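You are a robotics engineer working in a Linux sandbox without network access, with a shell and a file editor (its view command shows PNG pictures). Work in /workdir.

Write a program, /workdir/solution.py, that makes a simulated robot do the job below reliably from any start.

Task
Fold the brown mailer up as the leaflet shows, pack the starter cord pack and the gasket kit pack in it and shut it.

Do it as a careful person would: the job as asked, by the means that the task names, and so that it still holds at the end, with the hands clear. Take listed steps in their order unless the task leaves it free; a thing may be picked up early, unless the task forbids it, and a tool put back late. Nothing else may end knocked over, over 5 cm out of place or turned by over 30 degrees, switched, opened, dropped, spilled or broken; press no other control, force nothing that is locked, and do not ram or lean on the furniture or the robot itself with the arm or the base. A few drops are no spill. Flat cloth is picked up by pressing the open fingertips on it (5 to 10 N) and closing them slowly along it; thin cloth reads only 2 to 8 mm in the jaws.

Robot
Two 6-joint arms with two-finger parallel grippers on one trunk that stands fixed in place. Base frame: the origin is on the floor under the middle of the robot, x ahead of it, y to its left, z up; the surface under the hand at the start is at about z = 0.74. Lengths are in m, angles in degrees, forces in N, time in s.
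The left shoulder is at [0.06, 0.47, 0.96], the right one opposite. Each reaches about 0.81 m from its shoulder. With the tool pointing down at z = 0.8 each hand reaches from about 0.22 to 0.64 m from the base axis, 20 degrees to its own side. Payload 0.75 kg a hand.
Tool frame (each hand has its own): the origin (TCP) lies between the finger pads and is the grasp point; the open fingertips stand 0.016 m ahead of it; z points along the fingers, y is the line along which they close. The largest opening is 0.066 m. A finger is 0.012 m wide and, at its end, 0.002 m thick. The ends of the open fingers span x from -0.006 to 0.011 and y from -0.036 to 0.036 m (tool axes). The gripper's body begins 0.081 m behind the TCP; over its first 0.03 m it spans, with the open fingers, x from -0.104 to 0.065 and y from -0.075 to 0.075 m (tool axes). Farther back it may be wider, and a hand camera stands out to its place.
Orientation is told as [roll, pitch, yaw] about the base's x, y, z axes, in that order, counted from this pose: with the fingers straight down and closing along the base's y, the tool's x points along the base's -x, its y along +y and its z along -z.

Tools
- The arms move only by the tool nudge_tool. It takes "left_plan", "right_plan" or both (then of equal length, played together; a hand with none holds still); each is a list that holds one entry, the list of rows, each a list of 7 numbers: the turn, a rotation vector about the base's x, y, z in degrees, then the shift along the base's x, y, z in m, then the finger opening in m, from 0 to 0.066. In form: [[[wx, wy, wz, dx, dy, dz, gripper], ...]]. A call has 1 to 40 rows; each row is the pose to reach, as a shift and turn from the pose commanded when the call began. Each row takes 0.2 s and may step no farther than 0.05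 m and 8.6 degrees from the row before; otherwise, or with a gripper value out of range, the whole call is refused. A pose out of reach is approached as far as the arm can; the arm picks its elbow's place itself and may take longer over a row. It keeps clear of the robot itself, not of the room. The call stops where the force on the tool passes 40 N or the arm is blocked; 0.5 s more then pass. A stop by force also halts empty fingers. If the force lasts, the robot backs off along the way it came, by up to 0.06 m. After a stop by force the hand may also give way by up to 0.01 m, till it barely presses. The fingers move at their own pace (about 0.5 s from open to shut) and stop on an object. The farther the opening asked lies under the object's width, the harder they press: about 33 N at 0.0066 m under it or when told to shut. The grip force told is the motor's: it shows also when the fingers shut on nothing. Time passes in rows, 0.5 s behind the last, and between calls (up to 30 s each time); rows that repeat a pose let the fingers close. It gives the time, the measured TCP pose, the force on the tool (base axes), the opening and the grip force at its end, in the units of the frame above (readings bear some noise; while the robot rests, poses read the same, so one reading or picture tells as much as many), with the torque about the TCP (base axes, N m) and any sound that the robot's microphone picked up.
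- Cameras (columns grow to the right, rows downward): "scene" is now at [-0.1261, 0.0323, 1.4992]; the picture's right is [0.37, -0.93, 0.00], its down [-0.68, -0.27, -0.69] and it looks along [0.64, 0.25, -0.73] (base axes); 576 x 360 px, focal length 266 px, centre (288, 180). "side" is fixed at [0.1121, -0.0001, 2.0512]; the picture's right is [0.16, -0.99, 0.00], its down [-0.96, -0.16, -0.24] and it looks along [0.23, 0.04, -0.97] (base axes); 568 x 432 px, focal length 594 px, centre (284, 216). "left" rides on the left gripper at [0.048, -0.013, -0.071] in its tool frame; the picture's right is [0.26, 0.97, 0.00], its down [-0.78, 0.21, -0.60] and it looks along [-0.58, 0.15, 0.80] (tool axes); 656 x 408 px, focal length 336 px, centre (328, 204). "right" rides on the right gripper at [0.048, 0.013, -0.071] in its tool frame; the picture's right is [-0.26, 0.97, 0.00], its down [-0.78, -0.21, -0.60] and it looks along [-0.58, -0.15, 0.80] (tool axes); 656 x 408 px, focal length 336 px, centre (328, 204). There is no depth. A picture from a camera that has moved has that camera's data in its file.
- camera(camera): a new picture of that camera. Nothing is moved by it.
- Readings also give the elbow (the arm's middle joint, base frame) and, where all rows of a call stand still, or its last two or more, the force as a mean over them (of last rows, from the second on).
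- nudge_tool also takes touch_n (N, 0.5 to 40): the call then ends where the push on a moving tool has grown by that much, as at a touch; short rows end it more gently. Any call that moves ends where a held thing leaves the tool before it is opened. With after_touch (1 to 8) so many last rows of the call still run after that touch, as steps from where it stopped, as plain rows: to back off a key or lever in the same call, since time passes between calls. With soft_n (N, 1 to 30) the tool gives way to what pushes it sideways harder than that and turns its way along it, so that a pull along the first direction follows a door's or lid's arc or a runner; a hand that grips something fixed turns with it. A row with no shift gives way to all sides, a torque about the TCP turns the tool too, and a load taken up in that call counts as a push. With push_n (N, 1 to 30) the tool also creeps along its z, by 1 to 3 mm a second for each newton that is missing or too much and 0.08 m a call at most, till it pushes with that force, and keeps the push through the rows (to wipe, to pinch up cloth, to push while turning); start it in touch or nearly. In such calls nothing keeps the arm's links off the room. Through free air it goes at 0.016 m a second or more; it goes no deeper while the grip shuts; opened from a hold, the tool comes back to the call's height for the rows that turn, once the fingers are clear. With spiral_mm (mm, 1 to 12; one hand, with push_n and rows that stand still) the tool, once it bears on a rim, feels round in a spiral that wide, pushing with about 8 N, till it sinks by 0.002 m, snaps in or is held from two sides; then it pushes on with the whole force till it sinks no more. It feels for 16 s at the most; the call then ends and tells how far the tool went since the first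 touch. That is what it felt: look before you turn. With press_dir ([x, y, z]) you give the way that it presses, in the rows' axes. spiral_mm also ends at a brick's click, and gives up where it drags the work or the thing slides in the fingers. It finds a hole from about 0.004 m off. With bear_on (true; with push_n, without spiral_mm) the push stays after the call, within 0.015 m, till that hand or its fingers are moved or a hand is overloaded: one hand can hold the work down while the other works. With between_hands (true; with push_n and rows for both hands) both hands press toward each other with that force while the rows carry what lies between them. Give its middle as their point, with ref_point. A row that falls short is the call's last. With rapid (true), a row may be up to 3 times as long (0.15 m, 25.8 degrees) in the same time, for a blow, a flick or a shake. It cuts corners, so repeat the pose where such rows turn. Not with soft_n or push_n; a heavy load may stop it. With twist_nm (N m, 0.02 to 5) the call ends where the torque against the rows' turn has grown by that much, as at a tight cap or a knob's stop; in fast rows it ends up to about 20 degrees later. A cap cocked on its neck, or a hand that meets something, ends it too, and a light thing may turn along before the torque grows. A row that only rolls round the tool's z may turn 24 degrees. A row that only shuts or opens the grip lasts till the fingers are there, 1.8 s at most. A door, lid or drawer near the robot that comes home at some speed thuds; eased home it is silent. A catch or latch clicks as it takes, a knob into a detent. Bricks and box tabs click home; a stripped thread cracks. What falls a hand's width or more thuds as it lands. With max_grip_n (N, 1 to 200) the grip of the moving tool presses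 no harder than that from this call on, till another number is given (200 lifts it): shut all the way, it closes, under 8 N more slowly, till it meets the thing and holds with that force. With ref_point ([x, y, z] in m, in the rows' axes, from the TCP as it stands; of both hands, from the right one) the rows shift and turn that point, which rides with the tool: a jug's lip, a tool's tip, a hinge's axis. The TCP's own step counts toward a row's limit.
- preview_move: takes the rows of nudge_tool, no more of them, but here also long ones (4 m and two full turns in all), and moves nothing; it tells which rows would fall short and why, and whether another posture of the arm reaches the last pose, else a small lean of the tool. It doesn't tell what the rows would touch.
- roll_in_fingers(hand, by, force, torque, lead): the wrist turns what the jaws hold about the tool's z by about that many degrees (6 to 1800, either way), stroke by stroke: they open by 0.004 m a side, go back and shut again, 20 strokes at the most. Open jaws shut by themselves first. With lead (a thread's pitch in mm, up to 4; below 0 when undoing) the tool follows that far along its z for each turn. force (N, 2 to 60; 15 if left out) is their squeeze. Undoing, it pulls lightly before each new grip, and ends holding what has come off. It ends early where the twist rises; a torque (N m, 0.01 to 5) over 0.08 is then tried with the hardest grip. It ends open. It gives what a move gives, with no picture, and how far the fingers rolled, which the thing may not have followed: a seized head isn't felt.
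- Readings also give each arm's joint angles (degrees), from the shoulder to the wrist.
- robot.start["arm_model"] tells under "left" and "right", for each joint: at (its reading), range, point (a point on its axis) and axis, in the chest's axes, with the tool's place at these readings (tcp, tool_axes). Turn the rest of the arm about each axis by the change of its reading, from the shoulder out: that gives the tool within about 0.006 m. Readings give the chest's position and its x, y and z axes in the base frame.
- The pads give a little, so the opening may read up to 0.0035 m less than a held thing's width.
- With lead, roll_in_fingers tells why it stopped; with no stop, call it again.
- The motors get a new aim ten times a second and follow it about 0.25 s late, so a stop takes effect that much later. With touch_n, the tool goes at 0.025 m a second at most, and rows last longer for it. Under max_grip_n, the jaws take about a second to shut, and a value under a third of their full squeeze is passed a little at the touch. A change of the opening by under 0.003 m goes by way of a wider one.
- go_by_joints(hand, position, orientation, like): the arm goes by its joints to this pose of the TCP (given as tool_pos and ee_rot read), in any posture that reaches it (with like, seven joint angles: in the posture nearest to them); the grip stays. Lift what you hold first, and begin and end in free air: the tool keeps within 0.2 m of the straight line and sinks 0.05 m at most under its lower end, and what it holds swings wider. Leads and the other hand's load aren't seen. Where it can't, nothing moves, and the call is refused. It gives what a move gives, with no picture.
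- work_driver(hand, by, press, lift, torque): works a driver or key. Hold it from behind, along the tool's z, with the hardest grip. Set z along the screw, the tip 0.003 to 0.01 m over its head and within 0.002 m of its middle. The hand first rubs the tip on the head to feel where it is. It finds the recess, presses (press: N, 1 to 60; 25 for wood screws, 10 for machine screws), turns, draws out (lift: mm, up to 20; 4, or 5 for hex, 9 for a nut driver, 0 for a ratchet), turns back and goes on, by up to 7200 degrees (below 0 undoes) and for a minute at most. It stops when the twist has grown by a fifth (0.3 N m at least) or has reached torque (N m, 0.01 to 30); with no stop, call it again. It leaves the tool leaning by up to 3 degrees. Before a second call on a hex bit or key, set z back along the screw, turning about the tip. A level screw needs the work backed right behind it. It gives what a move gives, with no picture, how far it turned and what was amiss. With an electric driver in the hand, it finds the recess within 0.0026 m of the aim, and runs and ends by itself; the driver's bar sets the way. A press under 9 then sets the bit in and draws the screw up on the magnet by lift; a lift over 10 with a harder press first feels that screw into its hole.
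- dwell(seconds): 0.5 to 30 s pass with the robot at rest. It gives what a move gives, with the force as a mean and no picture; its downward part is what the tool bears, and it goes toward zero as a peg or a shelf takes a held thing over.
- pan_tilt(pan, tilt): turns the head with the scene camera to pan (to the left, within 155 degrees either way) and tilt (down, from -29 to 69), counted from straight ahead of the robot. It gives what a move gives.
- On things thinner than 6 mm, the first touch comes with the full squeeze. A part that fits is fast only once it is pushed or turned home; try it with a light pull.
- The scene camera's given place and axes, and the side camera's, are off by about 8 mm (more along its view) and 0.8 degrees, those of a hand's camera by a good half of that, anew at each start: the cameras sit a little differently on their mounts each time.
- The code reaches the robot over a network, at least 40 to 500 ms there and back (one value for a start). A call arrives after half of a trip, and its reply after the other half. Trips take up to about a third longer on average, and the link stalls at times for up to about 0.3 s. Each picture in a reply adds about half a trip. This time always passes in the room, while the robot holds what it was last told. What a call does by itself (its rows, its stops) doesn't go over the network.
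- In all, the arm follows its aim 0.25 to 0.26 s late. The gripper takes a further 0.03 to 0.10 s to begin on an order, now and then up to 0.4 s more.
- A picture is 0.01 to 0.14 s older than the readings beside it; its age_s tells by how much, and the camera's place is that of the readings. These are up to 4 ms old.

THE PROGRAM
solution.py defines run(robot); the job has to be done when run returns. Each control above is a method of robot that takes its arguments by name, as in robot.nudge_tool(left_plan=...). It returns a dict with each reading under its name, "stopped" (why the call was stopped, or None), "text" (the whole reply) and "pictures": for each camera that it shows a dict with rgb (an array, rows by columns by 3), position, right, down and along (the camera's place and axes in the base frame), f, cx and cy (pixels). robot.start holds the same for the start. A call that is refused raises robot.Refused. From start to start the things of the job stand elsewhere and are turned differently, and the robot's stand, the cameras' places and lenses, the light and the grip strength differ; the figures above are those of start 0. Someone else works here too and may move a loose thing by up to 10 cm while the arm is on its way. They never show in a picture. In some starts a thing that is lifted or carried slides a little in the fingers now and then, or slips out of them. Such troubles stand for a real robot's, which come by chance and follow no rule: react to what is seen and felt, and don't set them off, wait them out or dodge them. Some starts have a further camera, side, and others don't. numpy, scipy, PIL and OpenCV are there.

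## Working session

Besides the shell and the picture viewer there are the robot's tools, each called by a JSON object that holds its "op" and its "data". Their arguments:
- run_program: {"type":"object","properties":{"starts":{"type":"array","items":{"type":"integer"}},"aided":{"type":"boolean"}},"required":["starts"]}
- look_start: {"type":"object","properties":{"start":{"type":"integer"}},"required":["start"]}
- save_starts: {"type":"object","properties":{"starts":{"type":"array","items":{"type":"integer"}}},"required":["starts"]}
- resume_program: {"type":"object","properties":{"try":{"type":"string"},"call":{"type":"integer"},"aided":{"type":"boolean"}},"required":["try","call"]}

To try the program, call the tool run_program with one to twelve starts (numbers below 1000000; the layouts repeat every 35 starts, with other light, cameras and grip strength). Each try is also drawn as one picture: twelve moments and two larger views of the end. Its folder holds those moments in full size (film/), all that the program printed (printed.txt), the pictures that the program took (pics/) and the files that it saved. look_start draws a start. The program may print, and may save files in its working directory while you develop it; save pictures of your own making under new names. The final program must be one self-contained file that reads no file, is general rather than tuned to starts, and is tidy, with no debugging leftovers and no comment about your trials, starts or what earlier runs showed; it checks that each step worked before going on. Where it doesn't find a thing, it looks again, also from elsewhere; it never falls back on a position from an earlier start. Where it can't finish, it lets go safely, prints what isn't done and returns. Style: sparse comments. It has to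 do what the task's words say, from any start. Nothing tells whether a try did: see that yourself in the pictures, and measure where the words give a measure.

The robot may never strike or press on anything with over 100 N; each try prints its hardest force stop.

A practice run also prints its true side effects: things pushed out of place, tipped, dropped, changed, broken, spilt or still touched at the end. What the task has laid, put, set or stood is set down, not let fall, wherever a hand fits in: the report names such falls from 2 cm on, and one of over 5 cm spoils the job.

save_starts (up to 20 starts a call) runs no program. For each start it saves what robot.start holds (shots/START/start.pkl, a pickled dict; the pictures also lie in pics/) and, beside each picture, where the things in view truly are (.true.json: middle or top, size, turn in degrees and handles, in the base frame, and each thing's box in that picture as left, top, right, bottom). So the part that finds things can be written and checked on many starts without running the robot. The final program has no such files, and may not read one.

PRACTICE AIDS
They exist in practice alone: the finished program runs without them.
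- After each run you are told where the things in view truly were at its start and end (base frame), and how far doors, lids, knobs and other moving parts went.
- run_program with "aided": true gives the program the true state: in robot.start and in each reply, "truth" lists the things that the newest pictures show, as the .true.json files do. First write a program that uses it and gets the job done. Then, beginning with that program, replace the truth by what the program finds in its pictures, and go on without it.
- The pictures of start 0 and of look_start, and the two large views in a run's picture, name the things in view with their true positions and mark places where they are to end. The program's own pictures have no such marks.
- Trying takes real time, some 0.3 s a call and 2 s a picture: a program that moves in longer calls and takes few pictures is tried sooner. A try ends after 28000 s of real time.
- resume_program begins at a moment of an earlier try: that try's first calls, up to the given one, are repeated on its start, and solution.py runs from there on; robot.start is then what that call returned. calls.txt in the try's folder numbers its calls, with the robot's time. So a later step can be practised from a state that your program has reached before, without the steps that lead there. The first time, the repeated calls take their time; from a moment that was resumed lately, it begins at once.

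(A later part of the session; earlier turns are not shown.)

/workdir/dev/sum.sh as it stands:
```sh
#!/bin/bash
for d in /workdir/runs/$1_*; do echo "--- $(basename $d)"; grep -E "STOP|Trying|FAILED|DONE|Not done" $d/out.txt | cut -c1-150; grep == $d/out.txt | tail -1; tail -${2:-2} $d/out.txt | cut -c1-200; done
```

{"op": "run_program", "data": {"starts": [15,1,10,12,20,31], "aided": true}}

```text
start 15: the program ran to its end; ended at 1120 s after 549 calls; force stops 1, the hardest at 40 N; side effects: none; picture: runs/066_start15/film.png
truly, at the start (base frame, m): brown mailer middle [0.295, 0.172, 0.741], turned -102.0 degrees; starter cord pack middle [0.457, 0.436, 0.749], turned -151.0 degrees; brown mailer inside top [0.299, 0.171, 0.743], turned -102.0 degrees; gasket kit pack middle [0.466, -0.096, 0.749], turned 81.0 degrees; brown mailer right outer wall middle [0.269, 0.049, 0.741], turned to -0.0 degrees (shut 90.0, open 0.0); brown mailer right wall top middle [0.262, 0.015, 0.741], turned to 0.0 degrees (shut 90.0, open 0.0); brown mailer right inner wall middle [0.254, -0.018, 0.741], turned to 0.0 degrees (shut 90.0, open 0.0); brown mailer right back ear middle [0.356, 0.041, 0.741], turned to 0.0 degrees (shut 90.0, open 0.0); brown mailer right front ear middle [0.186, 0.077, 0.741], turned to -0.0 degrees (shut 90.0, open 0.0); brown mailer right lid wing middle [0.444, 0.032, 0.741], turned to 0.0 degrees (shut 90.0, open 0.0); brown mailer back wall middle [0.381, 0.153, 0.741], turned to -0.0 degrees (shut 90.0, open 0.0); brown mailer left inner wall middle [0.335, 0.362, 0.741], turned to 0.0 degrees (shut 90.0, open 0.0); brown mailer front wall middle [0.209, 0.19, 0.741], turned to 0.0 degrees (shut 90.0, open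 0.0); brown mailer left wall top middle [0.328, 0.328, 0.741], turned to 0.0 degrees (shut 90.0, open 0.0); brown mailer lid middle [0.466, 0.135, 0.741], turned to -0.0 degrees (shut 90.0, open 0.0); brown mailer left outer wall middle [0.321, 0.294, 0.741], turned to -0.0 degrees (shut 90.0, open 0.0)
truly, at the end (base frame, m): brown mailer middle [0.392, 0.005, 0.741], turned -88.0 degrees; starter cord pack middle [0.394, 0.038, 0.752], turned 3.0 degrees; gasket kit pack middle [0.405, -0.027, 0.752], turned 2.0 degrees; brown mailer left wall top middle [0.389, 0.095, 0.805], turned to 80.0 degrees (shut 90.0, open 0.0); brown mailer right wall top middle [0.395, -0.085, 0.805], turned to 80.2 degrees (shut 90.0, open 0.0); brown mailer left outer wall middle [0.389, 0.098, 0.773], turned to 89.6 degrees (shut 90.0, open 0.0); brown mailer left front ear middle [0.356, 0.094, 0.773], turned to 89.5 degrees (shut 90.0, open 0.0); brown mailer left lid wing middle [0.393, 0.087, 0.779], turned to 89.0 degrees (shut 90.0, open 0.0); brown mailer left inner wall middle [0.39, 0.091, 0.775], turned to 99.3 degrees (shut 90.0, open 0.0); brown mailer right front ear middle [0.362, -0.086, 0.773], turned to 89.5 degrees (shut 90.0, open 0.0); brown mailer left back ear middle [0.421, 0.096, 0.772], turned to 89.5 degrees (shut 90.0, open 0.0); brown mailer right outer wall middle [0.395, -0.088, 0.773], turned to 89.6 degrees (shut 90.0, open 0.0); brown mailer right lid wing middle [0.398, -0.077, 0.779], turned to 89.0 degrees (shut 90.0, open 0.0); brown mailer right inner wall middle [0.395, -0.081, 0.775], turned to 99.1 degrees (shut 90.0, open 0.0); brown mailer right back ear middle [0.427, -0.084, 0.772], turned to 89.5 degrees (shut 90.0, open 0.0); brown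 mailer lid middle [0.395, 0.005, 0.802], turned to 93.2 degrees (shut 90.0, open 0.0)
truly, parts that move: brown mailer right outer wall turns from 90 (shut) to 0 (open) degrees: -0 at the start, -0 to 90.3 on the way, 89.6 at the end; brown mailer right wall top turns from 90 (shut) to 0 (open) degrees: 0 at the start, -0.1 to 97.2 on the way, 80.2 at the end; brown mailer right inner wall turns from 90 (shut) to 0 (open) degrees: 0 at the start, -0.1 to 112.7 on the way, 99.1 at the end; brown mailer right back ear turns from 90 (shut) to 0 (open) degrees: 0 at the start, -26 to 152.8 on the way, 89.5 at the end; brown mailer right front ear turns from 90 (shut) to 0 (open) degrees: -0 at the start, -20.2 to 150.6 on the way, 89.5 at the end; brown mailer right lid wing turns from 90 (shut) to 0 (open) degrees: 0 at the start, 0 to 102.4 on the way, 89 at the end; brown mailer back wall turns from 90 (shut) to 0 (open) degrees: -0 at the start, -0 to 146.5 on the way, 89.2 at the end; brown mailer left inner wall turns from 90 (shut) to 0 (open) degrees: 0 at the start, -0.3 to 111.3 on the way, 99.3 at the end

start 1: the program ran to its end; ended at 1010 s after 551 calls; force stops 0; side effects: none; picture: runs/066_start1/film.png
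truly, at the start (base frame, m): brown mailer middle [0.288, -0.07, 0.741], turned -105.0 degrees; starter cord pack middle [0.418, 0.347, 0.749], turned -73.0 degrees; brown mailer inside top [0.292, -0.071, 0.743], turned -105.0 degrees; gasket kit pack middle [0.406, -0.336, 0.749], turned -106.0 degrees; brown mailer left wall top middle [0.329, 0.084, 0.741], turned to 0.0 degrees (shut 90.0, open 0.0); brown mailer left outer wall middle [0.32, 0.051, 0.741], turned to -0.0 degrees (shut 90.0, open 0.0); brown mailer left inner wall middle [0.338, 0.117, 0.741], turned to 0.0 degrees (shut 90.0, open 0.0); brown mailer left back ear middle [0.401, 0.019, 0.741], turned to 0.0 degrees (shut 90.0, open 0.0); brown mailer left front ear middle [0.234, 0.063, 0.741], turned to -0.0 degrees (shut 90.0, open 0.0); brown mailer left lid wing middle [0.484, -0.013, 0.741], turned to 0.0 degrees (shut 90.0, open 0.0); brown mailer back wall middle [0.373, -0.093, 0.741], turned to -0.0 degrees (shut 90.0, open 0.0); brown mailer front wall middle [0.203, -0.048, 0.741], turned to 0.0 degrees (shut 90.0, open 0.0); brown mailer right back ear middle [0.342, -0.204, 0.741], turned to 0.0 degrees (shut 90.0, open 0.0); brown mailer right outer wall middle [0.256, -0.191, 0.741], turned to -0.0 degrees (shut 90.0, open 0.0); brown mailer right wall top middle [0.247, -0.225, 0.741], turned to 0.0 degrees (shut 90.0, open 0.0); brown mailer lid middle [0.457, -0.115, 0.741], turned to -0.0 degrees (shut 90.0, open 0.0)
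truly, at the end (base frame, m): brown mailer middle [0.397, 0.003, 0.741], turned -90.0 degrees; starter cord pack middle [0.398, 0.037, 0.752], turned 0.0 degrees; brown mailer inside top [0.401, 0.003, 0.743], turned -90.0 degrees; gasket kit pack middle [0.404, -0.028, 0.752], turned 180.0 degrees; brown mailer left wall top middle [0.396, 0.094, 0.805], turned to 80.6 degrees (shut 90.0, open 0.0); brown mailer right wall top middle [0.397, -0.087, 0.805], turned to 79.3 degrees (shut 90.0, open 0.0); brown mailer left front ear middle [0.363, 0.093, 0.773], turned to 89.5 degrees (shut 90.0, open 0.0); brown mailer left outer wall middle [0.396, 0.097, 0.773], turned to 89.6 degrees (shut 90.0, open 0.0); brown mailer left lid wing middle [0.399, 0.086, 0.779], turned to 89.0 degrees (shut 90.0, open 0.0); brown mailer left inner wall middle [0.396, 0.09, 0.775], turned to 98.7 degrees (shut 90.0, open 0.0); brown mailer right front ear middle [0.363, -0.087, 0.773], turned to 89.5 degrees (shut 90.0, open 0.0); brown mailer right outer wall middle [0.397, -0.09, 0.773], turned to 89.6 degrees (shut 90.0, open 0.0); brown mailer right inner wall middle [0.397, -0.083, 0.775], turned to 100.0 degrees (shut 90.0, open 0.0); brown mailer left back ear middle [0.428, 0.094, 0.772], turned to 89.5 degrees (shut 90.0, open 0.0); brown mailer right back ear middle [0.428, -0.087, 0.772], turned to 89.5 degrees (shut 90.0, open 0.0); brown mailer lid middle [0.398, 0.003, 0.802], turned to 92.6 degrees (shut 90.0, open 0.0)
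truly, parts that move: brown mailer left wall top turns from 90 (shut) to 0 (open) degrees: 0 at the start, -0.1 to 98.4 on the way, 80.6 at the end; brown mailer left outer wall turns from 90 (shut) to 0 (open) degrees: -0 at the start, -0 to 90.3 on the way, 89.6 at the end; brown mailer left inner wall turns from 90 (shut) to 0 (open) degrees: 0 at the start, 0 to 110.5 on the way, 98.7 at the end; brown mailer left back ear turns from 90 (shut) to 0 (open) degrees: 0 at the start, -22.6 to 155.8 on the way, 89.5 at the end; brown mailer left front ear turns from 90 (shut) to 0 (open) degrees: -0 at the start, -26.1 to 151.7 on the way, 89.5 at the end; brown mailer left lid wing turns from 90 (shut) to 0 (open) degrees: 0 at the start, -0.8 to 100.6 on the way, 89 at the end; brown mailer back wall turns from 90 (shut) to 0 (open) degrees: -0 at the start, -0 to 145.9 on the way, 89.8 at the end; brown mailer front wall turns from 90 (shut) to 0 (open) degrees: 0 at the start, 0 to 145.3 on the way, 86.2 at the end

start 10: the program ran to its end; ended at 1094 s after 570 calls; force stops 0; side effects: none; picture: runs/066_start10/film.png
truly, at the start (base frame, m): brown mailer middle [0.358, 0.099, 0.741], turned -89.0 degrees; starter cord pack middle [0.381, 0.411, 0.749], turned 150.0 degrees; brown mailer inside top [0.362, 0.099, 0.743], turned -89.0 degrees; gasket kit pack middle [0.405, -0.231, 0.749], turned -14.0 degrees; brown mailer left inner wall middle [0.353, 0.293, 0.741], turned to 0.0 degrees (shut 90.0, open 0.0); brown mailer left wall top middle [0.354, 0.258, 0.741], turned to 0.0 degrees (shut 90.0, open 0.0); brown mailer left outer wall middle [0.355, 0.224, 0.741], turned to -0.0 degrees (shut 90.0, open 0.0); brown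 mailer left back ear middle [0.442, 0.216, 0.741], turned to 0.0 degrees (shut 90.0, open 0.0); brown mailer left front ear middle [0.269, 0.211, 0.741], turned to -0.0 degrees (shut 90.0, open 0.0); brown mailer left lid wing middle [0.53, 0.208, 0.741], turned to 0.0 degrees (shut 90.0, open 0.0); brown mailer back wall middle [0.446, 0.101, 0.741], turned to -0.0 degrees (shut 90.0, open 0.0); brown mailer front wall middle [0.27, 0.096, 0.741], turned to 0.0 degrees (shut 90.0, open 0.0); brown mailer lid middle [0.532, 0.103, 0.741], turned to -0.0 degrees (shut 90.0, open 0.0); brown mailer right front ear middle [0.274, -0.018, 0.741], turned to -0.0 degrees (shut 90.0, open 0.0); brown mailer right outer wall middle [0.361, -0.026, 0.741], turned to -0.0 degrees (shut 90.0, open 0.0); brown mailer right wall top middle [0.362, -0.061, 0.741], turned to 0.0 degrees (shut 90.0, open 0.0)
truly, at the end (base frame, m): brown mailer middle [0.392, -0.001, 0.741], turned -90.0 degrees; starter cord pack middle [0.393, 0.034, 0.752], turned 0.0 degrees; gasket kit pack middle [0.401, -0.032, 0.752], turned -1.0 degrees; brown mailer left wall top middle [0.393, 0.09, 0.805], turned to 79.5 degrees (shut 90.0, open 0.0); brown mailer right wall top middle [0.392, -0.091, 0.805], turned to 80.4 degrees (shut 90.0, open 0.0); brown mailer left front ear middle [0.359, 0.09, 0.773], turned to 89.5 degrees (shut 90.0, open 0.0); brown mailer left outer wall middle [0.393, 0.093, 0.773], turned to 89.6 degrees (shut 90.0, open 0.0); brown mailer right front ear middle [0.358, -0.09, 0.773], turned to 89.5 degrees (shut 90.0, open 0.0); brown mailer right outer wall middle [0.392, -0.094, 0.773], turned to 89.6 degrees (shut 90.0, open 0.0); brown mailer left lid wing middle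 [0.395, 0.082, 0.779], turned to 89.0 degrees (shut 90.0, open 0.0); brown mailer left inner wall middle [0.393, 0.086, 0.775], turned to 99.7 degrees (shut 90.0, open 0.0); brown mailer right lid wing middle [0.394, -0.083, 0.779], turned to 89.0 degrees (shut 90.0, open 0.0); brown mailer right inner wall middle [0.392, -0.087, 0.775], turned to 98.9 degrees (shut 90.0, open 0.0); brown mailer left back ear middle [0.424, 0.089, 0.772], turned to 89.5 degrees (shut 90.0, open 0.0); brown mailer right back ear middle [0.423, -0.091, 0.772], turned to 89.5 degrees (shut 90.0, open 0.0); brown mailer lid middle [0.394, -0.001, 0.802], turned to 92.9 degrees (shut 90.0, open 0.0)
truly, parts that move: brown mailer left inner wall turns from 90 (shut) to 0 (open) degrees: 0 at the start, -0.1 to 111.3 on the way, 99.7 at the end; brown mailer left wall top turns from 90 (shut) to 0 (open) degrees: 0 at the start, -0.1 to 95.8 on the way, 79.5 at the end; brown mailer left outer wall turns from 90 (shut) to 0 (open) degrees: -0 at the start, -0 to 90.4 on the way, 89.6 at the end; brown mailer left back ear turns from 90 (shut) to 0 (open) degrees: 0 at the start, -25.6 to 156.4 on the way, 89.5 at the end; brown mailer left front ear turns from 90 (shut) to 0 (open) degrees: -0 at the start, -19.7 to 152.7 on the way, 89.5 at the end; brown mailer left lid wing turns from 90 (shut) to 0 (open) degrees: 0 at the start, -0.4 to 99.9 on the way, 89 at the end; brown mailer back wall turns from 90 (shut) to 0 (open) degrees: -0 at the start, -0 to 145.5 on the way, 89.6 at the end; brown mailer front wall turns from 90 (shut) to 0 (open) degrees: 0 at the start, 0 to 145.1 on the way, 86 at the end

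start 12: the program ran to its end; ended at 926 s after 532 calls; force stops 0; side effects: none; picture: runs/066_start12/film.png
truly, at the start (base frame, m): brown mailer middle [0.304, 0.128, 0.741], turned -60.0 degrees; starter cord pack middle [0.411, 0.549, 0.749], turned 107.0 degrees; brown mailer inside top [0.308, 0.13, 0.743], turned -60.0 degrees; gasket kit pack middle [0.516, -0.208, 0.749], turned 25.0 degrees; brown mailer left back ear middle [0.321, 0.271, 0.741], turned to 0.0 degrees (shut 90.0, open 0.0); brown mailer left lid wing middle [0.403, 0.307, 0.741], turned to 0.0 degrees (shut 90.0, open 0.0); brown mailer left inner wall middle [0.207, 0.296, 0.741], turned to 0.0 degrees (shut 90.0, open 0.0); brown mailer left wall top middle [0.224, 0.266, 0.741], turned to 0.0 degrees (shut 90.0, open 0.0); brown mailer left outer wall middle [0.242, 0.236, 0.741], turned to -0.0 degrees (shut 90.0, open 0.0); brown mailer back wall middle [0.381, 0.173, 0.741], turned to -0.0 degrees (shut 90.0, open 0.0); brown mailer lid middle [0.455, 0.216, 0.741], turned to -0.0 degrees (shut 90.0, open 0.0); brown mailer left front ear middle [0.172, 0.184, 0.741], turned to -0.0 degrees (shut 90.0, open 0.0); brown mailer tuck flap middle [0.527, 0.258, 0.741], turned to -0.0 degrees (shut 90.0, open 0.0); brown mailer front wall middle [0.229, 0.084, 0.741], turned to 0.0 degrees (shut 90.0, open 0.0); brown mailer right lid wing middle [0.509, 0.125, 0.741], turned to 0.0 degrees (shut 90.0, open 0.0); brown mailer right back ear middle [0.437, 0.072, 0.741], turned to 0.0 degrees (shut 90.0, open 0.0)
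truly, at the end (base frame, m): brown mailer middle [0.398, 0.006, 0.741], turned -91.0 degrees; starter cord pack middle [0.398, 0.04, 0.752], turned 0.0 degrees; brown mailer inside top [0.402, 0.006, 0.743], turned -91.0 degrees; gasket kit pack middle [0.408, -0.025, 0.752], turned -1.0 degrees; brown mailer left wall top middle [0.399, 0.097, 0.805], turned to 81.0 degrees (shut 90.0, open 0.0); brown mailer right wall top middle [0.397, -0.084, 0.805], turned to 79.8 degrees (shut 90.0, open 0.0); brown mailer left front ear middle [0.366, 0.097, 0.773], turned to 89.5 degrees (shut 90.0, open 0.0); brown mailer left outer wall middle [0.399, 0.1, 0.773], turned to 89.6 degrees (shut 90.0, open 0.0); brown mailer left lid wing middle [0.401, 0.089, 0.779], turned to 89.0 degrees (shut 90.0, open 0.0); brown mailer left inner wall middle [0.399, 0.093, 0.775], turned to 98.2 degrees (shut 90.0, open 0.0); brown mailer right front ear middle [0.363, -0.083, 0.773], turned to 89.5 degrees (shut 90.0, open 0.0); brown mailer right outer wall middle [0.397, -0.087, 0.773], turned to 89.6 degrees (shut 90.0, open 0.0); brown mailer left back ear middle [0.431, 0.096, 0.772], turned to 89.5 degrees (shut 90.0, open 0.0); brown mailer right lid wing middle [0.399, -0.076, 0.779], turned to 89.0 degrees (shut 90.0, open 0.0); brown mailer right inner wall middle [0.397, -0.08, 0.775], turned to 99.5 degrees (shut 90.0, open 0.0); brown mailer right back ear middle [0.428, -0.084, 0.772], turned to 89.5 degrees (shut 90.0, open 0.0)
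truly, parts that move: brown mailer left back ear turns from 90 (shut) to 0 (open) degrees: 0 at the start, -24.9 to 155.7 on the way, 89.5 at the end; brown mailer left lid wing turns from 90 (shut) to 0 (open) degrees: 0 at the start, -0.2 to 101 on the way, 89 at the end; brown mailer left inner wall turns from 90 (shut) to 0 (open) degrees: 0 at the start, 0 to 108.2 on the way, 98.2 at the end; brown mailer left wall top turns from 90 (shut) to 0 (open) degrees: 0 at the start, 0 to 97.5 on the way, 81 at the end; brown mailer left outer wall turns from 90 (shut) to 0 (open) degrees: -0 at the start, -0 to 89.9 on the way, 89.6 at the end; brown mailer back wall turns from 90 (shut) to 0 (open) degrees: -0 at the start, -0.1 to 145.5 on the way, 90.1 at the end; brown mailer lid turns from 90 (shut) to 0 (open) degrees: -0 at the start, -0.8 to 92.3 on the way, 92.3 at the end; brown mailer left front ear turns from 90 (shut) to 0 (open) degrees: -0 at the start, -18.3 to 153.5 on the way, 89.5 at the end

start 20: the program ran to its end; ended at 1124 s after 549 calls; force stops 1, the hardest at 40 N; side effects: none; picture: runs/066_start20/film.png
truly, at the start (base frame, m): brown mailer middle [0.335, 0.236, 0.741], turned -112.0 degrees; starter cord pack middle [0.507, 0.418, 0.749], turned -91.0 degrees; brown mailer inside top [0.338, 0.234, 0.743], turned -112.0 degrees; gasket kit pack middle [0.328, -0.175, 0.749], turned 166.0 degrees; brown mailer left inner wall middle [0.407, 0.416, 0.741], turned to 0.0 degrees (shut 90.0, open 0.0); brown mailer left wall top middle [0.394, 0.384, 0.741], turned to 0.0 degrees (shut 90.0, open 0.0); brown mailer right inner wall middle [0.263, 0.056, 0.741], turned to 0.0 degrees (shut 90.0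, open 0.0); brown mailer left front ear middle [0.297, 0.375, 0.741], turned to -0.0 degrees (shut 90.0, open 0.0); brown mailer left outer wall middle [0.381, 0.352, 0.741], turned to -0.0 degrees (shut 90.0, open 0.0); brown mailer right wall top middle [0.275, 0.087, 0.741], turned to 0.0 degrees (shut 90.0, open 0.0); brown mailer right outer wall middle [0.288, 0.12, 0.741], turned to -0.0 degrees (shut 90.0, open 0.0); brown mailer right back ear middle [0.373, 0.097, 0.741], turned to 0.0 degrees (shut 90.0, open 0.0); brown mailer left back ear middle [0.458, 0.31, 0.741], turned to 0.0 degrees (shut 90.0, open 0.0); brown mailer right front ear middle [0.212, 0.161, 0.741], turned to -0.0 degrees (shut 90.0, open 0.0); brown mailer right lid wing middle [0.458, 0.073, 0.741], turned to 0.0 degrees (shut 90.0, open 0.0); brown mailer front wall middle [0.253, 0.268, 0.741], turned to 0.0 degrees (shut 90.0, open 0.0)
truly, at the end (base frame, m): brown mailer middle [0.387, 0.003, 0.741], turned -89.0 degrees; starter cord pack middle [0.388, 0.037, 0.752], turned -178.0 degrees; gasket kit pack middle [0.394, -0.028, 0.752], turned -179.0 degrees; brown mailer left wall top middle [0.386, 0.093, 0.805], turned to 79.6 degrees (shut 90.0, open 0.0); brown mailer right wall top middle [0.389, -0.087, 0.805], turned to 80.0 degrees (shut 90.0, open 0.0); brown mailer left outer wall middle [0.386, 0.097, 0.773], turned to 89.6 degrees (shut 90.0, open 0.0); brown mailer left front ear middle [0.352, 0.092, 0.773], turned to 89.5 degrees (shut 90.0, open 0.0); brown mailer left lid wing middle [0.389, 0.085, 0.779], turned to 89.0 degrees (shut 90.0, open 0.0); brown mailer left inner wall middle [0.386, 0.089, 0.775], turned to 99.7 degrees (shut 90.0, open 0.0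); brown mailer left back ear middle [0.417, 0.094, 0.772], turned to 89.5 degrees (shut 90.0, open 0.0); brown mailer right front ear middle [0.356, -0.088, 0.773], turned to 89.5 degrees (shut 90.0, open 0.0); brown mailer right outer wall middle [0.389, -0.09, 0.773], turned to 89.6 degrees (shut 90.0, open 0.0); brown mailer right lid wing middle [0.392, -0.079, 0.779], turned to 89.0 degrees (shut 90.0, open 0.0); brown mailer right inner wall middle [0.389, -0.083, 0.775], turned to 99.3 degrees (shut 90.0, open 0.0); brown mailer right back ear middle [0.421, -0.086, 0.772], turned to 89.5 degrees (shut 90.0, open 0.0); brown mailer lid middle [0.39, 0.003, 0.802], turned to 93.3 degrees (shut 90.0, open 0.0)
truly, parts that move: brown mailer left inner wall turns from 90 (shut) to 0 (open) degrees: 0 at the start, -0.2 to 112.3 on the way, 99.7 at the end; brown mailer left wall top turns from 90 (shut) to 0 (open) degrees: 0 at the start, -0.8 to 97.6 on the way, 79.6 at the end; brown mailer right inner wall turns from 90 (shut) to 0 (open) degrees: 0 at the start, -0.1 to 112.4 on the way, 99.3 at the end; brown mailer left front ear turns from 90 (shut) to 0 (open) degrees: -0 at the start, -26 to 151.7 on the way, 89.5 at the end; brown mailer left outer wall turns from 90 (shut) to 0 (open) degrees: -0 at the start, -0.1 to 90.3 on the way, 89.6 at the end; brown mailer right wall top turns from 90 (shut) to 0 (open) degrees: 0 at the start, -0.1 to 97.3 on the way, 80 at the end; brown mailer right outer wall turns from 90 (shut) to 0 (open) degrees: -0 at the start, -0 to 90.1 on the way, 89.6 at the end; brown mailer right back ear turns from 90 (shut) to 0 (open) degrees: 0 at the start, -26 to 155.1 on the way, 89.5 at the end

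start 31: the program ran to its end; ended at 1176 s after 591 calls; force stops 1, the hardest at 40 N; side effects: none; picture: runs/066_start31/film.png
truly, at the start (base frame, m): brown mailer middle [0.253, 0.016, 0.741], turned -73.0 degrees; starter cord pack middle [0.307, 0.353, 0.749], turned -42.0 degrees; brown mailer inside top [0.257, 0.017, 0.743], turned -73.0 degrees; gasket kit pack middle [0.477, -0.286, 0.749], turned 38.0 degrees; brown mailer right wall top middle [0.299, -0.137, 0.741], turned to 0.0 degrees (shut 90.0, open 0.0); brown mailer right outer wall middle [0.289, -0.103, 0.741], turned to -0.0 degrees (shut 90.0, open 0.0); brown mailer right inner wall middle [0.309, -0.17, 0.741], turned to 0.0 degrees (shut 90.0, open 0.0); brown mailer right back ear middle [0.369, -0.069, 0.741], turned to 0.0 degrees (shut 90.0, open 0.0); brown mailer left lid wing middle [0.39, 0.167, 0.741], turned to 0.0 degrees (shut 90.0, open 0.0); brown mailer right front ear middle [0.203, -0.119, 0.741], turned to -0.0 degrees (shut 90.0, open 0.0); brown mailer right lid wing middle [0.451, -0.034, 0.741], turned to 0.0 degrees (shut 90.0, open 0.0); brown mailer left back ear middle [0.303, 0.151, 0.741], turned to 0.0 degrees (shut 90.0, open 0.0); brown mailer back wall middle [0.338, 0.042, 0.741], turned to -0.0 degrees (shut 90.0, open 0.0); brown mailer front wall middle [0.169, -0.009, 0.741], turned to 0.0 degrees (shut 90.0, open 0.0); brown mailer lid middle [0.42, 0.066, 0.741], turned to -0.0 degrees (shut 90.0, open 0.0); brown mailer left inner wall middle [0.197, 0.202, 0.741], turned to 0.0 degrees (shut 90.0, open 0.0)
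truly, at the end (base frame, m): brown mailer middle [0.392, 0.006, 0.741], turned -92.0 degrees; starter cord pack middle [0.397, 0.039, 0.752], turned -1.0 degrees; brown mailer inside top [0.396, 0.005, 0.743], turned -92.0 degrees; gasket kit pack middle [0.394, -0.026, 0.752], turned -2.0 degrees; brown mailer left wall top middle [0.395, 0.096, 0.805], turned to 79.4 degrees (shut 90.0, open 0.0); brown mailer right wall top middle [0.389, -0.085, 0.805], turned to 79.7 degrees (shut 90.0, open 0.0); brown mailer left front ear middle [0.361, 0.097, 0.773], turned to 89.5 degrees (shut 90.0, open 0.0); brown mailer left outer wall middle [0.395, 0.099, 0.773], turned to 89.6 degrees (shut 90.0, open 0.0); brown mailer left lid wing middle [0.397, 0.088, 0.779], turned to 89.0 degrees (shut 90.0, open 0.0); brown mailer left inner wall middle [0.395, 0.092, 0.775], turned to 99.9 degrees (shut 90.0, open 0.0); brown mailer right outer wall middle [0.389, -0.088, 0.773], turned to 89.6 degrees (shut 90.0, open 0.0); brown mailer right front ear middle [0.355, -0.083, 0.773], turned to 89.5 degrees (shut 90.0, open 0.0); brown mailer right lid wing middle [0.392, -0.077, 0.779], turned to 89.0 degrees (shut 90.0, open 0.0); brown mailer right inner wall middle [0.389, -0.081, 0.775], turned to 99.6 degrees (shut 90.0, open 0.0); brown mailer left back ear middle [0.426, 0.095, 0.772], turned to 89.5 degrees (shut 90.0, open 0.0); brown mailer right back ear middle [0.421, -0.086, 0.772], turned to 89.5 degrees (shut 90.0, open 0.0)
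truly, parts that move: brown mailer right wall top turns from 90 (shut) to 0 (open) degrees: 0 at the start, -0.1 to 97.3 on the way, 79.7 at the end; brown mailer right outer wall turns from 90 (shut) to 0 (open) degrees: -0 at the start, -0.2 to 90.4 on the way, 89.6 at the end; brown mailer right inner wall turns from 90 (shut) to 0 (open) degrees: 0 at the start, -0.2 to 110.1 on the way, 99.6 at the end; brown mailer right back ear turns from 90 (shut) to 0 (open) degrees: 0 at the start, -21.2 to 152.7 on the way, 89.5 at the end; brown mailer left lid wing turns from 90 (shut) to 0 (open) degrees: 0 at the start, 0 to 97.4 on the way, 89 at the end; brown mailer right front ear turns from 90 (shut) to 0 (open) degrees: -0 at the start, -26.5 to 149.7 on the way, 89.5 at the end; brown mailer right lid wing turns from 90 (shut) to 0 (open) degrees: 0 at the start, -0.5 to 101.4 on the way, 89 at the end; brown mailer left back ear turns from 90 (shut) to 0 (open) degrees: 0 at the start, -24.8 to 156.5 on the way, 89.5 at the end
```

```bash
cd /workdir; mkdir -p keep; cp -r dev keep/dev_066 2>/dev/null; rm -f keep/dev_066/*.pkl; dev/sum.sh 066 1; ls -la runs/066_start1; grep -hE "side creased|down [lr]|through" runs/066_start1[05]/out.txt | cut -c1-130 | head -20; grep -h -B6 -A3 STOP runs/066_start{15,20,31}/out.txt | grep -B3 -A2 "force on" | cut -c1-150
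```

```text
--- 066_start1
#351 STOP stopped in row 17 (left hand): the held thing left the tool; the commanded pose is now the measured one
DONE 1009.2
== #495 11 shut the lid t=918
DONE 1009.2
--- 066_start10
Trying again: the side stayed flat
#428 STOP stopped in row 19 (right hand): the held thing left the tool; the commanded pose is now the measured one
DONE 1092.6
== #515 11 shut the lid t=998
DONE 1092.6
--- 066_start12
#331 STOP stopped in row 19 (left hand): the held thing left the tool; the commanded pose is now the measured one
#391 STOP stopped in row 20 (right hand): the held thing left the tool; the commanded pose is now the measured one
DONE 925.7
== #477 11 shut the lid t=840
DONE 925.7
--- 066_start15
#343 STOP stopped in row 20 (left hand): the held thing left the tool; the commanded pose is now the measured one
#403 STOP stopped in row 20 (right hand): the force on the tool passed its limit at 40 N (the readings are from after th
DONE 1118.6
== #494 11 shut the lid t=1017
DONE 1118.6
--- 066_start20
#408 STOP stopped in row 20 (right hand): the force on the tool passed its limit at 40 N (the readings are from after th
DONE 1122.0
== #494 11 shut the lid t=1022
DONE 1122.0
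--- 066_start31
#152 STOP stopped in row 23 (right hand): the arm was blocked; the commanded pose is now the measured one
Trying again: the right hand was stopped
#170 STOP stopped in row 20 (right hand): the arm was blocked; the commanded pose is now the measured one
Trying again: the right hand was stopped
#450 STOP stopped in row 20 (right hand): the force on the tool passed its limit at 40 N (the readings are from after th
DONE 1174.2
== #536 11 shut the lid t=1076
DONE 1174.2
total 61156
drwxr-xr-x  4 agent agent     4096 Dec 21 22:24 .
drwxr-xr-x 96 agent agent     4096 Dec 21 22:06 ..
-rw-r--r--  1 agent agent    11413 Jan  1  1970 calls.txt
drwxr-xr-x  2 agent agent     4096 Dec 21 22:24 film
-rw-r--r--  1 agent agent  1420727 Jan  1  1970 film.png
-rw-r--r--  1 agent agent  4813533 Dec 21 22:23 lite.pkl
-rw-r--r--  1 agent agent     8212 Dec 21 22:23 out.txt
drwxr-xr-x  2 agent agent    16384 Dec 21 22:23 pics
-rw-r--r--  1 agent agent 19294811 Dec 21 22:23 pics0.pkl
-rw-r--r--  1 agent agent 18682556 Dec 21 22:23 pics1.pkl
-rw-r--r--  1 agent agent 18280763 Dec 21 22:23 pics2.pkl
-rw-r--r--  1 agent agent        0 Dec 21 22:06 printed.txt
-rw-r--r--  1 agent agent    65253 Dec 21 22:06 solution.py
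#81 down r tip (155,-403,7) push (0,0,0) F3 g48 box(0,0,0)  
#332 through l tip (-11,63,111) push (-0,-0,-1) F11 g0 box(0,0,-0) innerL=30 outerL=89 topL=10 
#333 through l tip (-13,192,92) push (1,-0,-1) F11 g0 box(0,0,-0) innerL=17 outerL=42 topL=3 
#342 through l tip (-12,77,75) push (5,-8,-17) F11 g0 box(0,0,-0) innerL=39 outerL=90 topL=32 
#343 through l tip (-13,157,76) push (0,0,0) F12 g0 box(0,0,-0) innerL=19 outerL=48 topL=14 
#349 OBS side creased (390,1,-0) 
#352 through l tip (-10,60,105) push (-1,-0,0) F6 g66 box(0,0,-0) innerL=24 outerL=90 topL=19 
#353 down l tip (-5,98,20) push (1,-4,-9) F32 g28 box(2,-2,-0) innerL=66 topL=96 
#407 through r tip (-12,-65,110) push (1,3,-2) F12 g0 box(-0,0,0) innerR=27 outerR=89 topR=10 
#408 through r tip (-13,-192,91) push (1,0,-0) F11 g0 box(-1,0,0) innerR=16 outerR=42 topR=3 
#417 through r tip (-13,-77,74) push (4,6,-15) F12 g0 box(0,-0,0) innerR=35 outerR=88 topR=43 
#418 through r tip (-15,-159,75) push (2,1,-0) F12 g0 box(0,-0,0) innerR=16 outerR=48 topR=20 
#424 OBS side creased (389,6,2) 
#427 through r tip (-11,-58,103) push (0,1,-1) F10 g66 box(0,-0,0) innerR=20 outerR=90 topR=26 
#430 down r tip (-4,-96,23) push (0,0,-0) F3 g27 box(1,1,0) bearR=89 innerR=62 topR=97 
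#462 down l tip (4,33,11) push (1,-1,-0) F4 g50 box(0,0,0)  
#488 down r tip (8,-32,12) push (1,1,-1) F5 g48 box(0,0,0)  
#77 down r tip (323,-406,8) push (2,1,-1) F5 g48 box(-0,0,0)  
#322 through l tip (-12,65,110) push (1,-2,-1) F14 g0 box(0,0,-0) bearL=90 innerL=29 outerL=90 topL=8 
#323 through l tip (-13,192,91) push (0,-0,0) F12 g0 box(0,0,-0) innerL=18 outerL=43 topL=1 
#393 through r tip (-13,-156,76) push (0,-1,1) F12 g0 box(0,0,-0) innerR=18 outerR=48 topR=18 
#399 OBS side creased (390,2,2) 
#402 through r tip (-12,-58,103) push (0,1,-0) F13 g66 box(0,0,-0) innerR=23 outerR=89 topR=24 
#403 STOP stopped in row 20 (right hand): the force on the tool passed its limit at 40 N (the readings are from after th
#405 down r tip (-4,-95,23) push (0,-0,0) F7 g26 box(2,3,-0) innerR=64 topR=97 
#406 squeezed r tip (-7,-93,25) push (-1,-0,-1) F11 g8 box(1,1,-1) innerR=113 topR=67 
--
#398 through r tip (-12,-156,77) push (-0,-0,0) F12 g0 box(-0,0,-0) innerR=18 outerR=47 topR=24 
#404 OBS side creased (391,2,3) 
#407 through r tip (-12,-53,100) push (0,1,-1) F10 g66 box(-0,0,-0) innerR=22 outerR=90 topR=30 
#408 STOP stopped in row 20 (right hand): the force on the tool passed its limit at 40 N (the readings are from after th
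#410 down r tip (-3,-97,25) push (0,-0,-0) F1 g26 box(3,2,1) innerR=63 topR=97 
#411 squeezed r tip (-7,-94,26) push (-2,-0,0) F11 g8 box(1,1,-1) innerR=112 topR=68 
--
#440 through r tip (-14,-159,75) push (1,1,-0) F12 g0 box(-0,-0,0) innerR=13 outerR=48 topR=26 
#446 OBS side creased (389,8,1) 
#449 through r tip (-12,-54,99) push (-1,-0,1) F13 g66 box(0,-0,0) innerR=16 outerR=89 topR=36 
#450 STOP stopped in row 20 (right hand): the force on the tool passed its limit at 40 N (the readings are from after th
#452 down r tip (-3,-97,25) push (0,-0,0) F5 g26 box(3,2,0) innerR=64 topR=97 
#453 squeezed r tip (-9,-95,25) push (-1,0,-0) F13 g8 box(0,-0,-1) innerR=110 topR=70 
```

```bash
cd /workdir/dev; ls -la; wc -l kin.py model.py see.py arm.py plan.py job.py main.py dev.py e32.py mock.py; cat b.sh; ls ../runs | tail -30
```

```text
total 684
drwxr-xr-x 2 agent agent  4096 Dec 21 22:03 .
drwxr-xr-x 9 agent agent  4096 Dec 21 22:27 ..
-rw-r--r-- 1 agent agent   932 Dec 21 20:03 aid.py
-rw-r--r-- 1 agent agent   805 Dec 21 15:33 an.py
-rw-r--r-- 1 agent agent 10595 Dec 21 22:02 arm.py
-rw-r--r-- 1 agent agent 10285 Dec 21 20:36 arm_v1.py
-rwxr-xr-x 1 agent agent   105 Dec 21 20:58 b.sh
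-rw-r--r-- 1 agent agent  4790 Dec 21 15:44 bot.py
-rwxr-xr-x 1 agent agent    93 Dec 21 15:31 build.sh
-rw-r--r-- 1 agent agent   823 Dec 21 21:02 cal62_0.pkl
-rw-r--r-- 1 agent agent   823 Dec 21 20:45 cal62_1.pkl
-rw-r--r-- 1 agent agent   823 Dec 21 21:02 cal62_10.pkl
-rw-r--r-- 1 agent agent   823 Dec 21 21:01 cal62_11.pkl
-rw-r--r-- 1 agent agent   823 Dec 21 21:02 cal62_12.pkl
-rw-r--r-- 1 agent agent   823 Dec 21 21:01 cal62_15.pkl
-rw-r--r-- 1 agent agent   823 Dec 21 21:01 cal62_17.pkl
-rw-r--r-- 1 agent agent   823 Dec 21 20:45 cal62_20.pkl
-rw-r--r-- 1 agent agent   823 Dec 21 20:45 cal62_31.pkl
-rw-r--r-- 1 agent agent   823 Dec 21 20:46 cal62_32.pkl
-rw-r--r-- 1 agent agent   823 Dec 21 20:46 cal62_6.pkl
-rw-r--r-- 1 agent agent   823 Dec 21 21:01 cal62_8.pkl
-rw-r--r-- 1 agent agent   857 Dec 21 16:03 cal_2.pkl
-rw-r--r-- 1 agent agent   857 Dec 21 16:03 cal_4.pkl
-rw-r--r-- 1 agent agent   685 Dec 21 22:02 data.py
-rw-r--r-- 1 agent agent  5018 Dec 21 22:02 dev.py
-rw-r--r-- 1 agent agent   896 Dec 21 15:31 e1.py
-rw-r--r-- 1 agent agent  2661 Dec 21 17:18 e10.py
-rw-r--r-- 1 agent agent  1586 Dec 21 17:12 e11.py
-rw-r--r-- 1 agent agent  2797 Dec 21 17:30 e12.py
-rw-r--r-- 1 agent agent   389 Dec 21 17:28 e13.py
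-rw-r--r-- 1 agent agent   411 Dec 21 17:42 e14.py
-rw-r--r-- 1 agent agent  1197 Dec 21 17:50 e15.py
-rw-r--r-- 1 agent agent   322 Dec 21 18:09 e16.py
-rw-r--r-- 1 agent agent  1646 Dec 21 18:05 e17.py
-rw-r--r-- 1 agent agent   732 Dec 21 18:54 e18.py
-rw-r--r-- 1 agent agent    95 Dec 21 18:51 e19.py
-rw-r--r-- 1 agent agent  1576 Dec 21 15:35 e2.py
-rw-r--r-- 1 agent agent   180 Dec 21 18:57 e20.py
-rw-r--r-- 1 agent agent   405 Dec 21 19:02 e21.py
-rw-r--r-- 1 agent agent   124 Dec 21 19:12 e22.py
-rw-r--r-- 1 agent agent   798 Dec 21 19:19 e23.py
-rw-r--r-- 1 agent agent   176 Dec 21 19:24 e24.py
-rw-r--r-- 1 agent agent   882 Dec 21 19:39 e25.py
-rw-r--r-- 1 agent agent   202 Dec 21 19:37 e26.py
-rw-r--r-- 1 agent agent   372 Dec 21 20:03 e27.py
-rw-r--r-- 1 agent agent  1318 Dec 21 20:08 e28.py
-rw-r--r-- 1 agent agent  1817 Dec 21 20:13 e29.py
-rw-r--r-- 1 agent agent  1104 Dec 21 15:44 e3.py
-rw-r--r-- 1 agent agent  2073 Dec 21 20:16 e30.py
-rw-r--r-- 1 agent agent   785 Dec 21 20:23 e31.py
-rw-r--r-- 1 agent agent    59 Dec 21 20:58 e32.py
-rw-r--r-- 1 agent agent  1421 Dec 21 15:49 e4.py
-rw-r--r-- 1 agent agent  1293 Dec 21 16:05 e5.py
-rw-r--r-- 1 agent agent  2473 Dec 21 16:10 e6.py
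-rw-r--r-- 1 agent agent  1161 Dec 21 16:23 e7.py
-rw-r--r-- 1 agent agent  3171 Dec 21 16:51 e8.py
-rw-r--r-- 1 agent agent  1200 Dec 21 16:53 e9.py
-rw-r--r-- 1 agent agent  3430 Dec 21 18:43 ex.py
-rw-r--r-- 1 agent agent  2559 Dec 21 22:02 fake.py
-rw-r--r-- 1 agent agent  2392 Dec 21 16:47 geo.py
-rw-r--r-- 1 agent agent 25548 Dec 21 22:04 job.py
-rw-r--r-- 1 agent agent 12240 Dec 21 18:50 job_v1.py
-rw-r--r-- 1 agent agent 13250 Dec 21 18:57 job_v2.py
-rw-r--r-- 1 agent agent 16934 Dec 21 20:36 job_v3.py
-rw-r--r-- 1 agent agent 21538 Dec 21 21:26 job_v4.py
-rw-r--r-- 1 agent agent  2233 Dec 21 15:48 kin.py
-rw-r--r-- 1 agent agent   171 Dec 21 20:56 lib.py
-rw-r--r-- 1 agent agent  4120 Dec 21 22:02 main.py
-rw-r--r-- 1 agent agent  3397 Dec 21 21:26 main_v1.py
-rw-r--r-- 1 agent agent  3955 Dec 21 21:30 mock.py
-rw-r--r-- 1 agent agent  2637 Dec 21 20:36 model.py
-rw-r--r-- 1 agent agent  3573 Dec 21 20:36 model_v1.py
-rw-r--r-- 1 agent agent  3729 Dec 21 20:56 plan.py
-rw-r--r-- 1 agent agent  1152 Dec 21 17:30 prim.py
-rw-r--r-- 1 agent agent     7 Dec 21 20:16 resume.txt
-rw-r--r-- 1 agent agent 11314 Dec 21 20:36 see.py
-rw-r--r-- 1 agent agent  5829 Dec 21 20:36 see_v1.py
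-rw-r--r-- 1 agent agent   823 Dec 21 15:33 sheet.py
-rw-r--r-- 1 agent agent  1588 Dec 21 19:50 srch.py
-rwxr-xr-x 1 agent agent   215 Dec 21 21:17 sum.sh
-rw-r--r-- 1 agent agent   619 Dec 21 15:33 t1.py
-rw-r--r-- 1 agent agent  1855 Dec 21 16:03 t10.py
-rw-r--r-- 1 agent agent  1662 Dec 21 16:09 t11.py
-rw-r--r-- 1 agent agent   991 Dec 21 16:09 t12.py
-rw-r--r-- 1 agent agent   647 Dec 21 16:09 t13.py
-rw-r--r-- 1 agent agent   595 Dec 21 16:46 t14.py
-rw-r--r-- 1 agent agent   706 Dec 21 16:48 t15.py
-rw-r--r-- 1 agent agent   639 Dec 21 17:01 t16.py
-rw-r--r-- 1 agent agent   308 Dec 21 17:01 t17.py
-rw-r--r-- 1 agent agent   472 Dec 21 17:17 t18.py
-rw-r--r-- 1 agent agent   703 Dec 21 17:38 t19.py
-rw-r--r-- 1 agent agent  2969 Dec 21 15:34 t2.py
-rw-r--r-- 1 agent agent   588 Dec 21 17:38 t20.py
-rw-r--r-- 1 agent agent  1399 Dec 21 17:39 t21.py
-rw-r--r-- 1 agent agent   480 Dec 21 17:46 t22.py
-rw-r--r-- 1 agent agent   473 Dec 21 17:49 t23.py
-rw-r--r-- 1 agent agent   526 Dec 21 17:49 t24.py
-rw-r--r-- 1 agent agent   500 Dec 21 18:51 t25.py
-rw-r--r-- 1 agent agent   578 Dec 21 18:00 t26.py
-rw-r--r-- 1 agent agent  1402 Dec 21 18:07 t27.py
-rw-r--r-- 1 agent agent   440 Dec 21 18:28 t28.py
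-rw-r--r-- 1 agent agent   818 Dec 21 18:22 t29.py
-rw-r--r-- 1 agent agent  1017 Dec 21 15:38 t3.py
-rw-r--r-- 1 agent agent  1640 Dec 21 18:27 t30.py
-rw-r--r-- 1 agent agent   824 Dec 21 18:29 t31.py
-rw-r--r-- 1 agent agent   246 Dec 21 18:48 t32.py
-rw-r--r-- 1 agent agent   839 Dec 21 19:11 t33.py
-rw-r--r-- 1 agent agent   300 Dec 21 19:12 t34.py
-rw-r--r-- 1 agent agent   603 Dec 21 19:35 t35.py
-rw-r--r-- 1 agent agent   447 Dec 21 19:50 t36.py
-rw-r--r-- 1 agent agent   530 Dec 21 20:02 t37.py
-rw-r--r-- 1 agent agent   589 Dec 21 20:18 t38.py
-rw-r--r-- 1 agent agent   691 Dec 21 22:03 t39.py
-rw-r--r-- 1 agent agent  1548 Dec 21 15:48 t4.py
-rw-r--r-- 1 agent agent  3039 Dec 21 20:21 t40.py
-rw-r--r-- 1 agent agent   907 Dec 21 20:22 t41.py
-rw-r--r-- 1 agent agent   310 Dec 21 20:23 t42.py
-rw-r--r-- 1 agent agent   222 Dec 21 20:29 t43.py
-rw-r--r-- 1 agent agent   197 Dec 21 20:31 t44.py
-rw-r--r-- 1 agent agent   794 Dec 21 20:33 t45.py
-rw-r--r-- 1 agent agent   774 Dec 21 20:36 t46.py
-rw-r--r-- 1 agent agent  2244 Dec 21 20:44 t47.py
-rw-r--r-- 1 agent agent   322 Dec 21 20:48 t48.py
-rw-r--r-- 1 agent agent  1657 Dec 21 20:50 t49.py
-rw-r--r-- 1 agent agent  1005 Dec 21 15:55 t5.py
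-rw-r--r-- 1 agent agent   282 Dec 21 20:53 t50.py
-rw-r--r-- 1 agent agent  2210 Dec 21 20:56 t51.py
-rw-r--r-- 1 agent agent   874 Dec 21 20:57 t52.py
-rw-r--r-- 1 agent agent   535 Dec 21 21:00 t53.py
-rw-r--r-- 1 agent agent  2359 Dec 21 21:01 t54.py
-rw-r--r-- 1 agent agent   762 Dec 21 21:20 t55.py
-rw-r--r-- 1 agent agent   344 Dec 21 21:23 t56.py
-rw-r--r-- 1 agent agent   625 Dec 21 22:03 t57.py
-rw-r--r-- 1 agent agent   664 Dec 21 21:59 t58.py
-rw-r--r-- 1 agent agent   662 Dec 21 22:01 t59.py
-rw-r--r-- 1 agent agent  1040 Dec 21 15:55 t6.py
-rw-r--r-- 1 agent agent  1633 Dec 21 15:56 t7.py
-rw-r--r-- 1 agent agent  3947 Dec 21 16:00 t8.py
-rw-r--r-- 1 agent agent  2229 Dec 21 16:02 t9.py
   74 kin.py
   64 model.py
  212 see.py
  234 arm.py
   68 plan.py
  543 job.py
   86 main.py
   76 dev.py
    2 e32.py
   55 mock.py
 1414 total
#!/bin/bash
cd /workdir/dev; ./build.sh kin.py model.py see.py arm.py plan.py job.py main.py dev.py "$@"
062_start12
062_start15
062_start17
062_start20
062_start31
062_start32
062_start6
062_start8
063_start1
063_start10
063_start15
063_start8
064_start1
064_start10
064_start15
064_start8
065_start1
065_start10
065_start12
065_start15
065_start17
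065_start20
065_start31
065_start8
066_start1
066_start10
066_start12
066_start15
066_start20
066_start31
```

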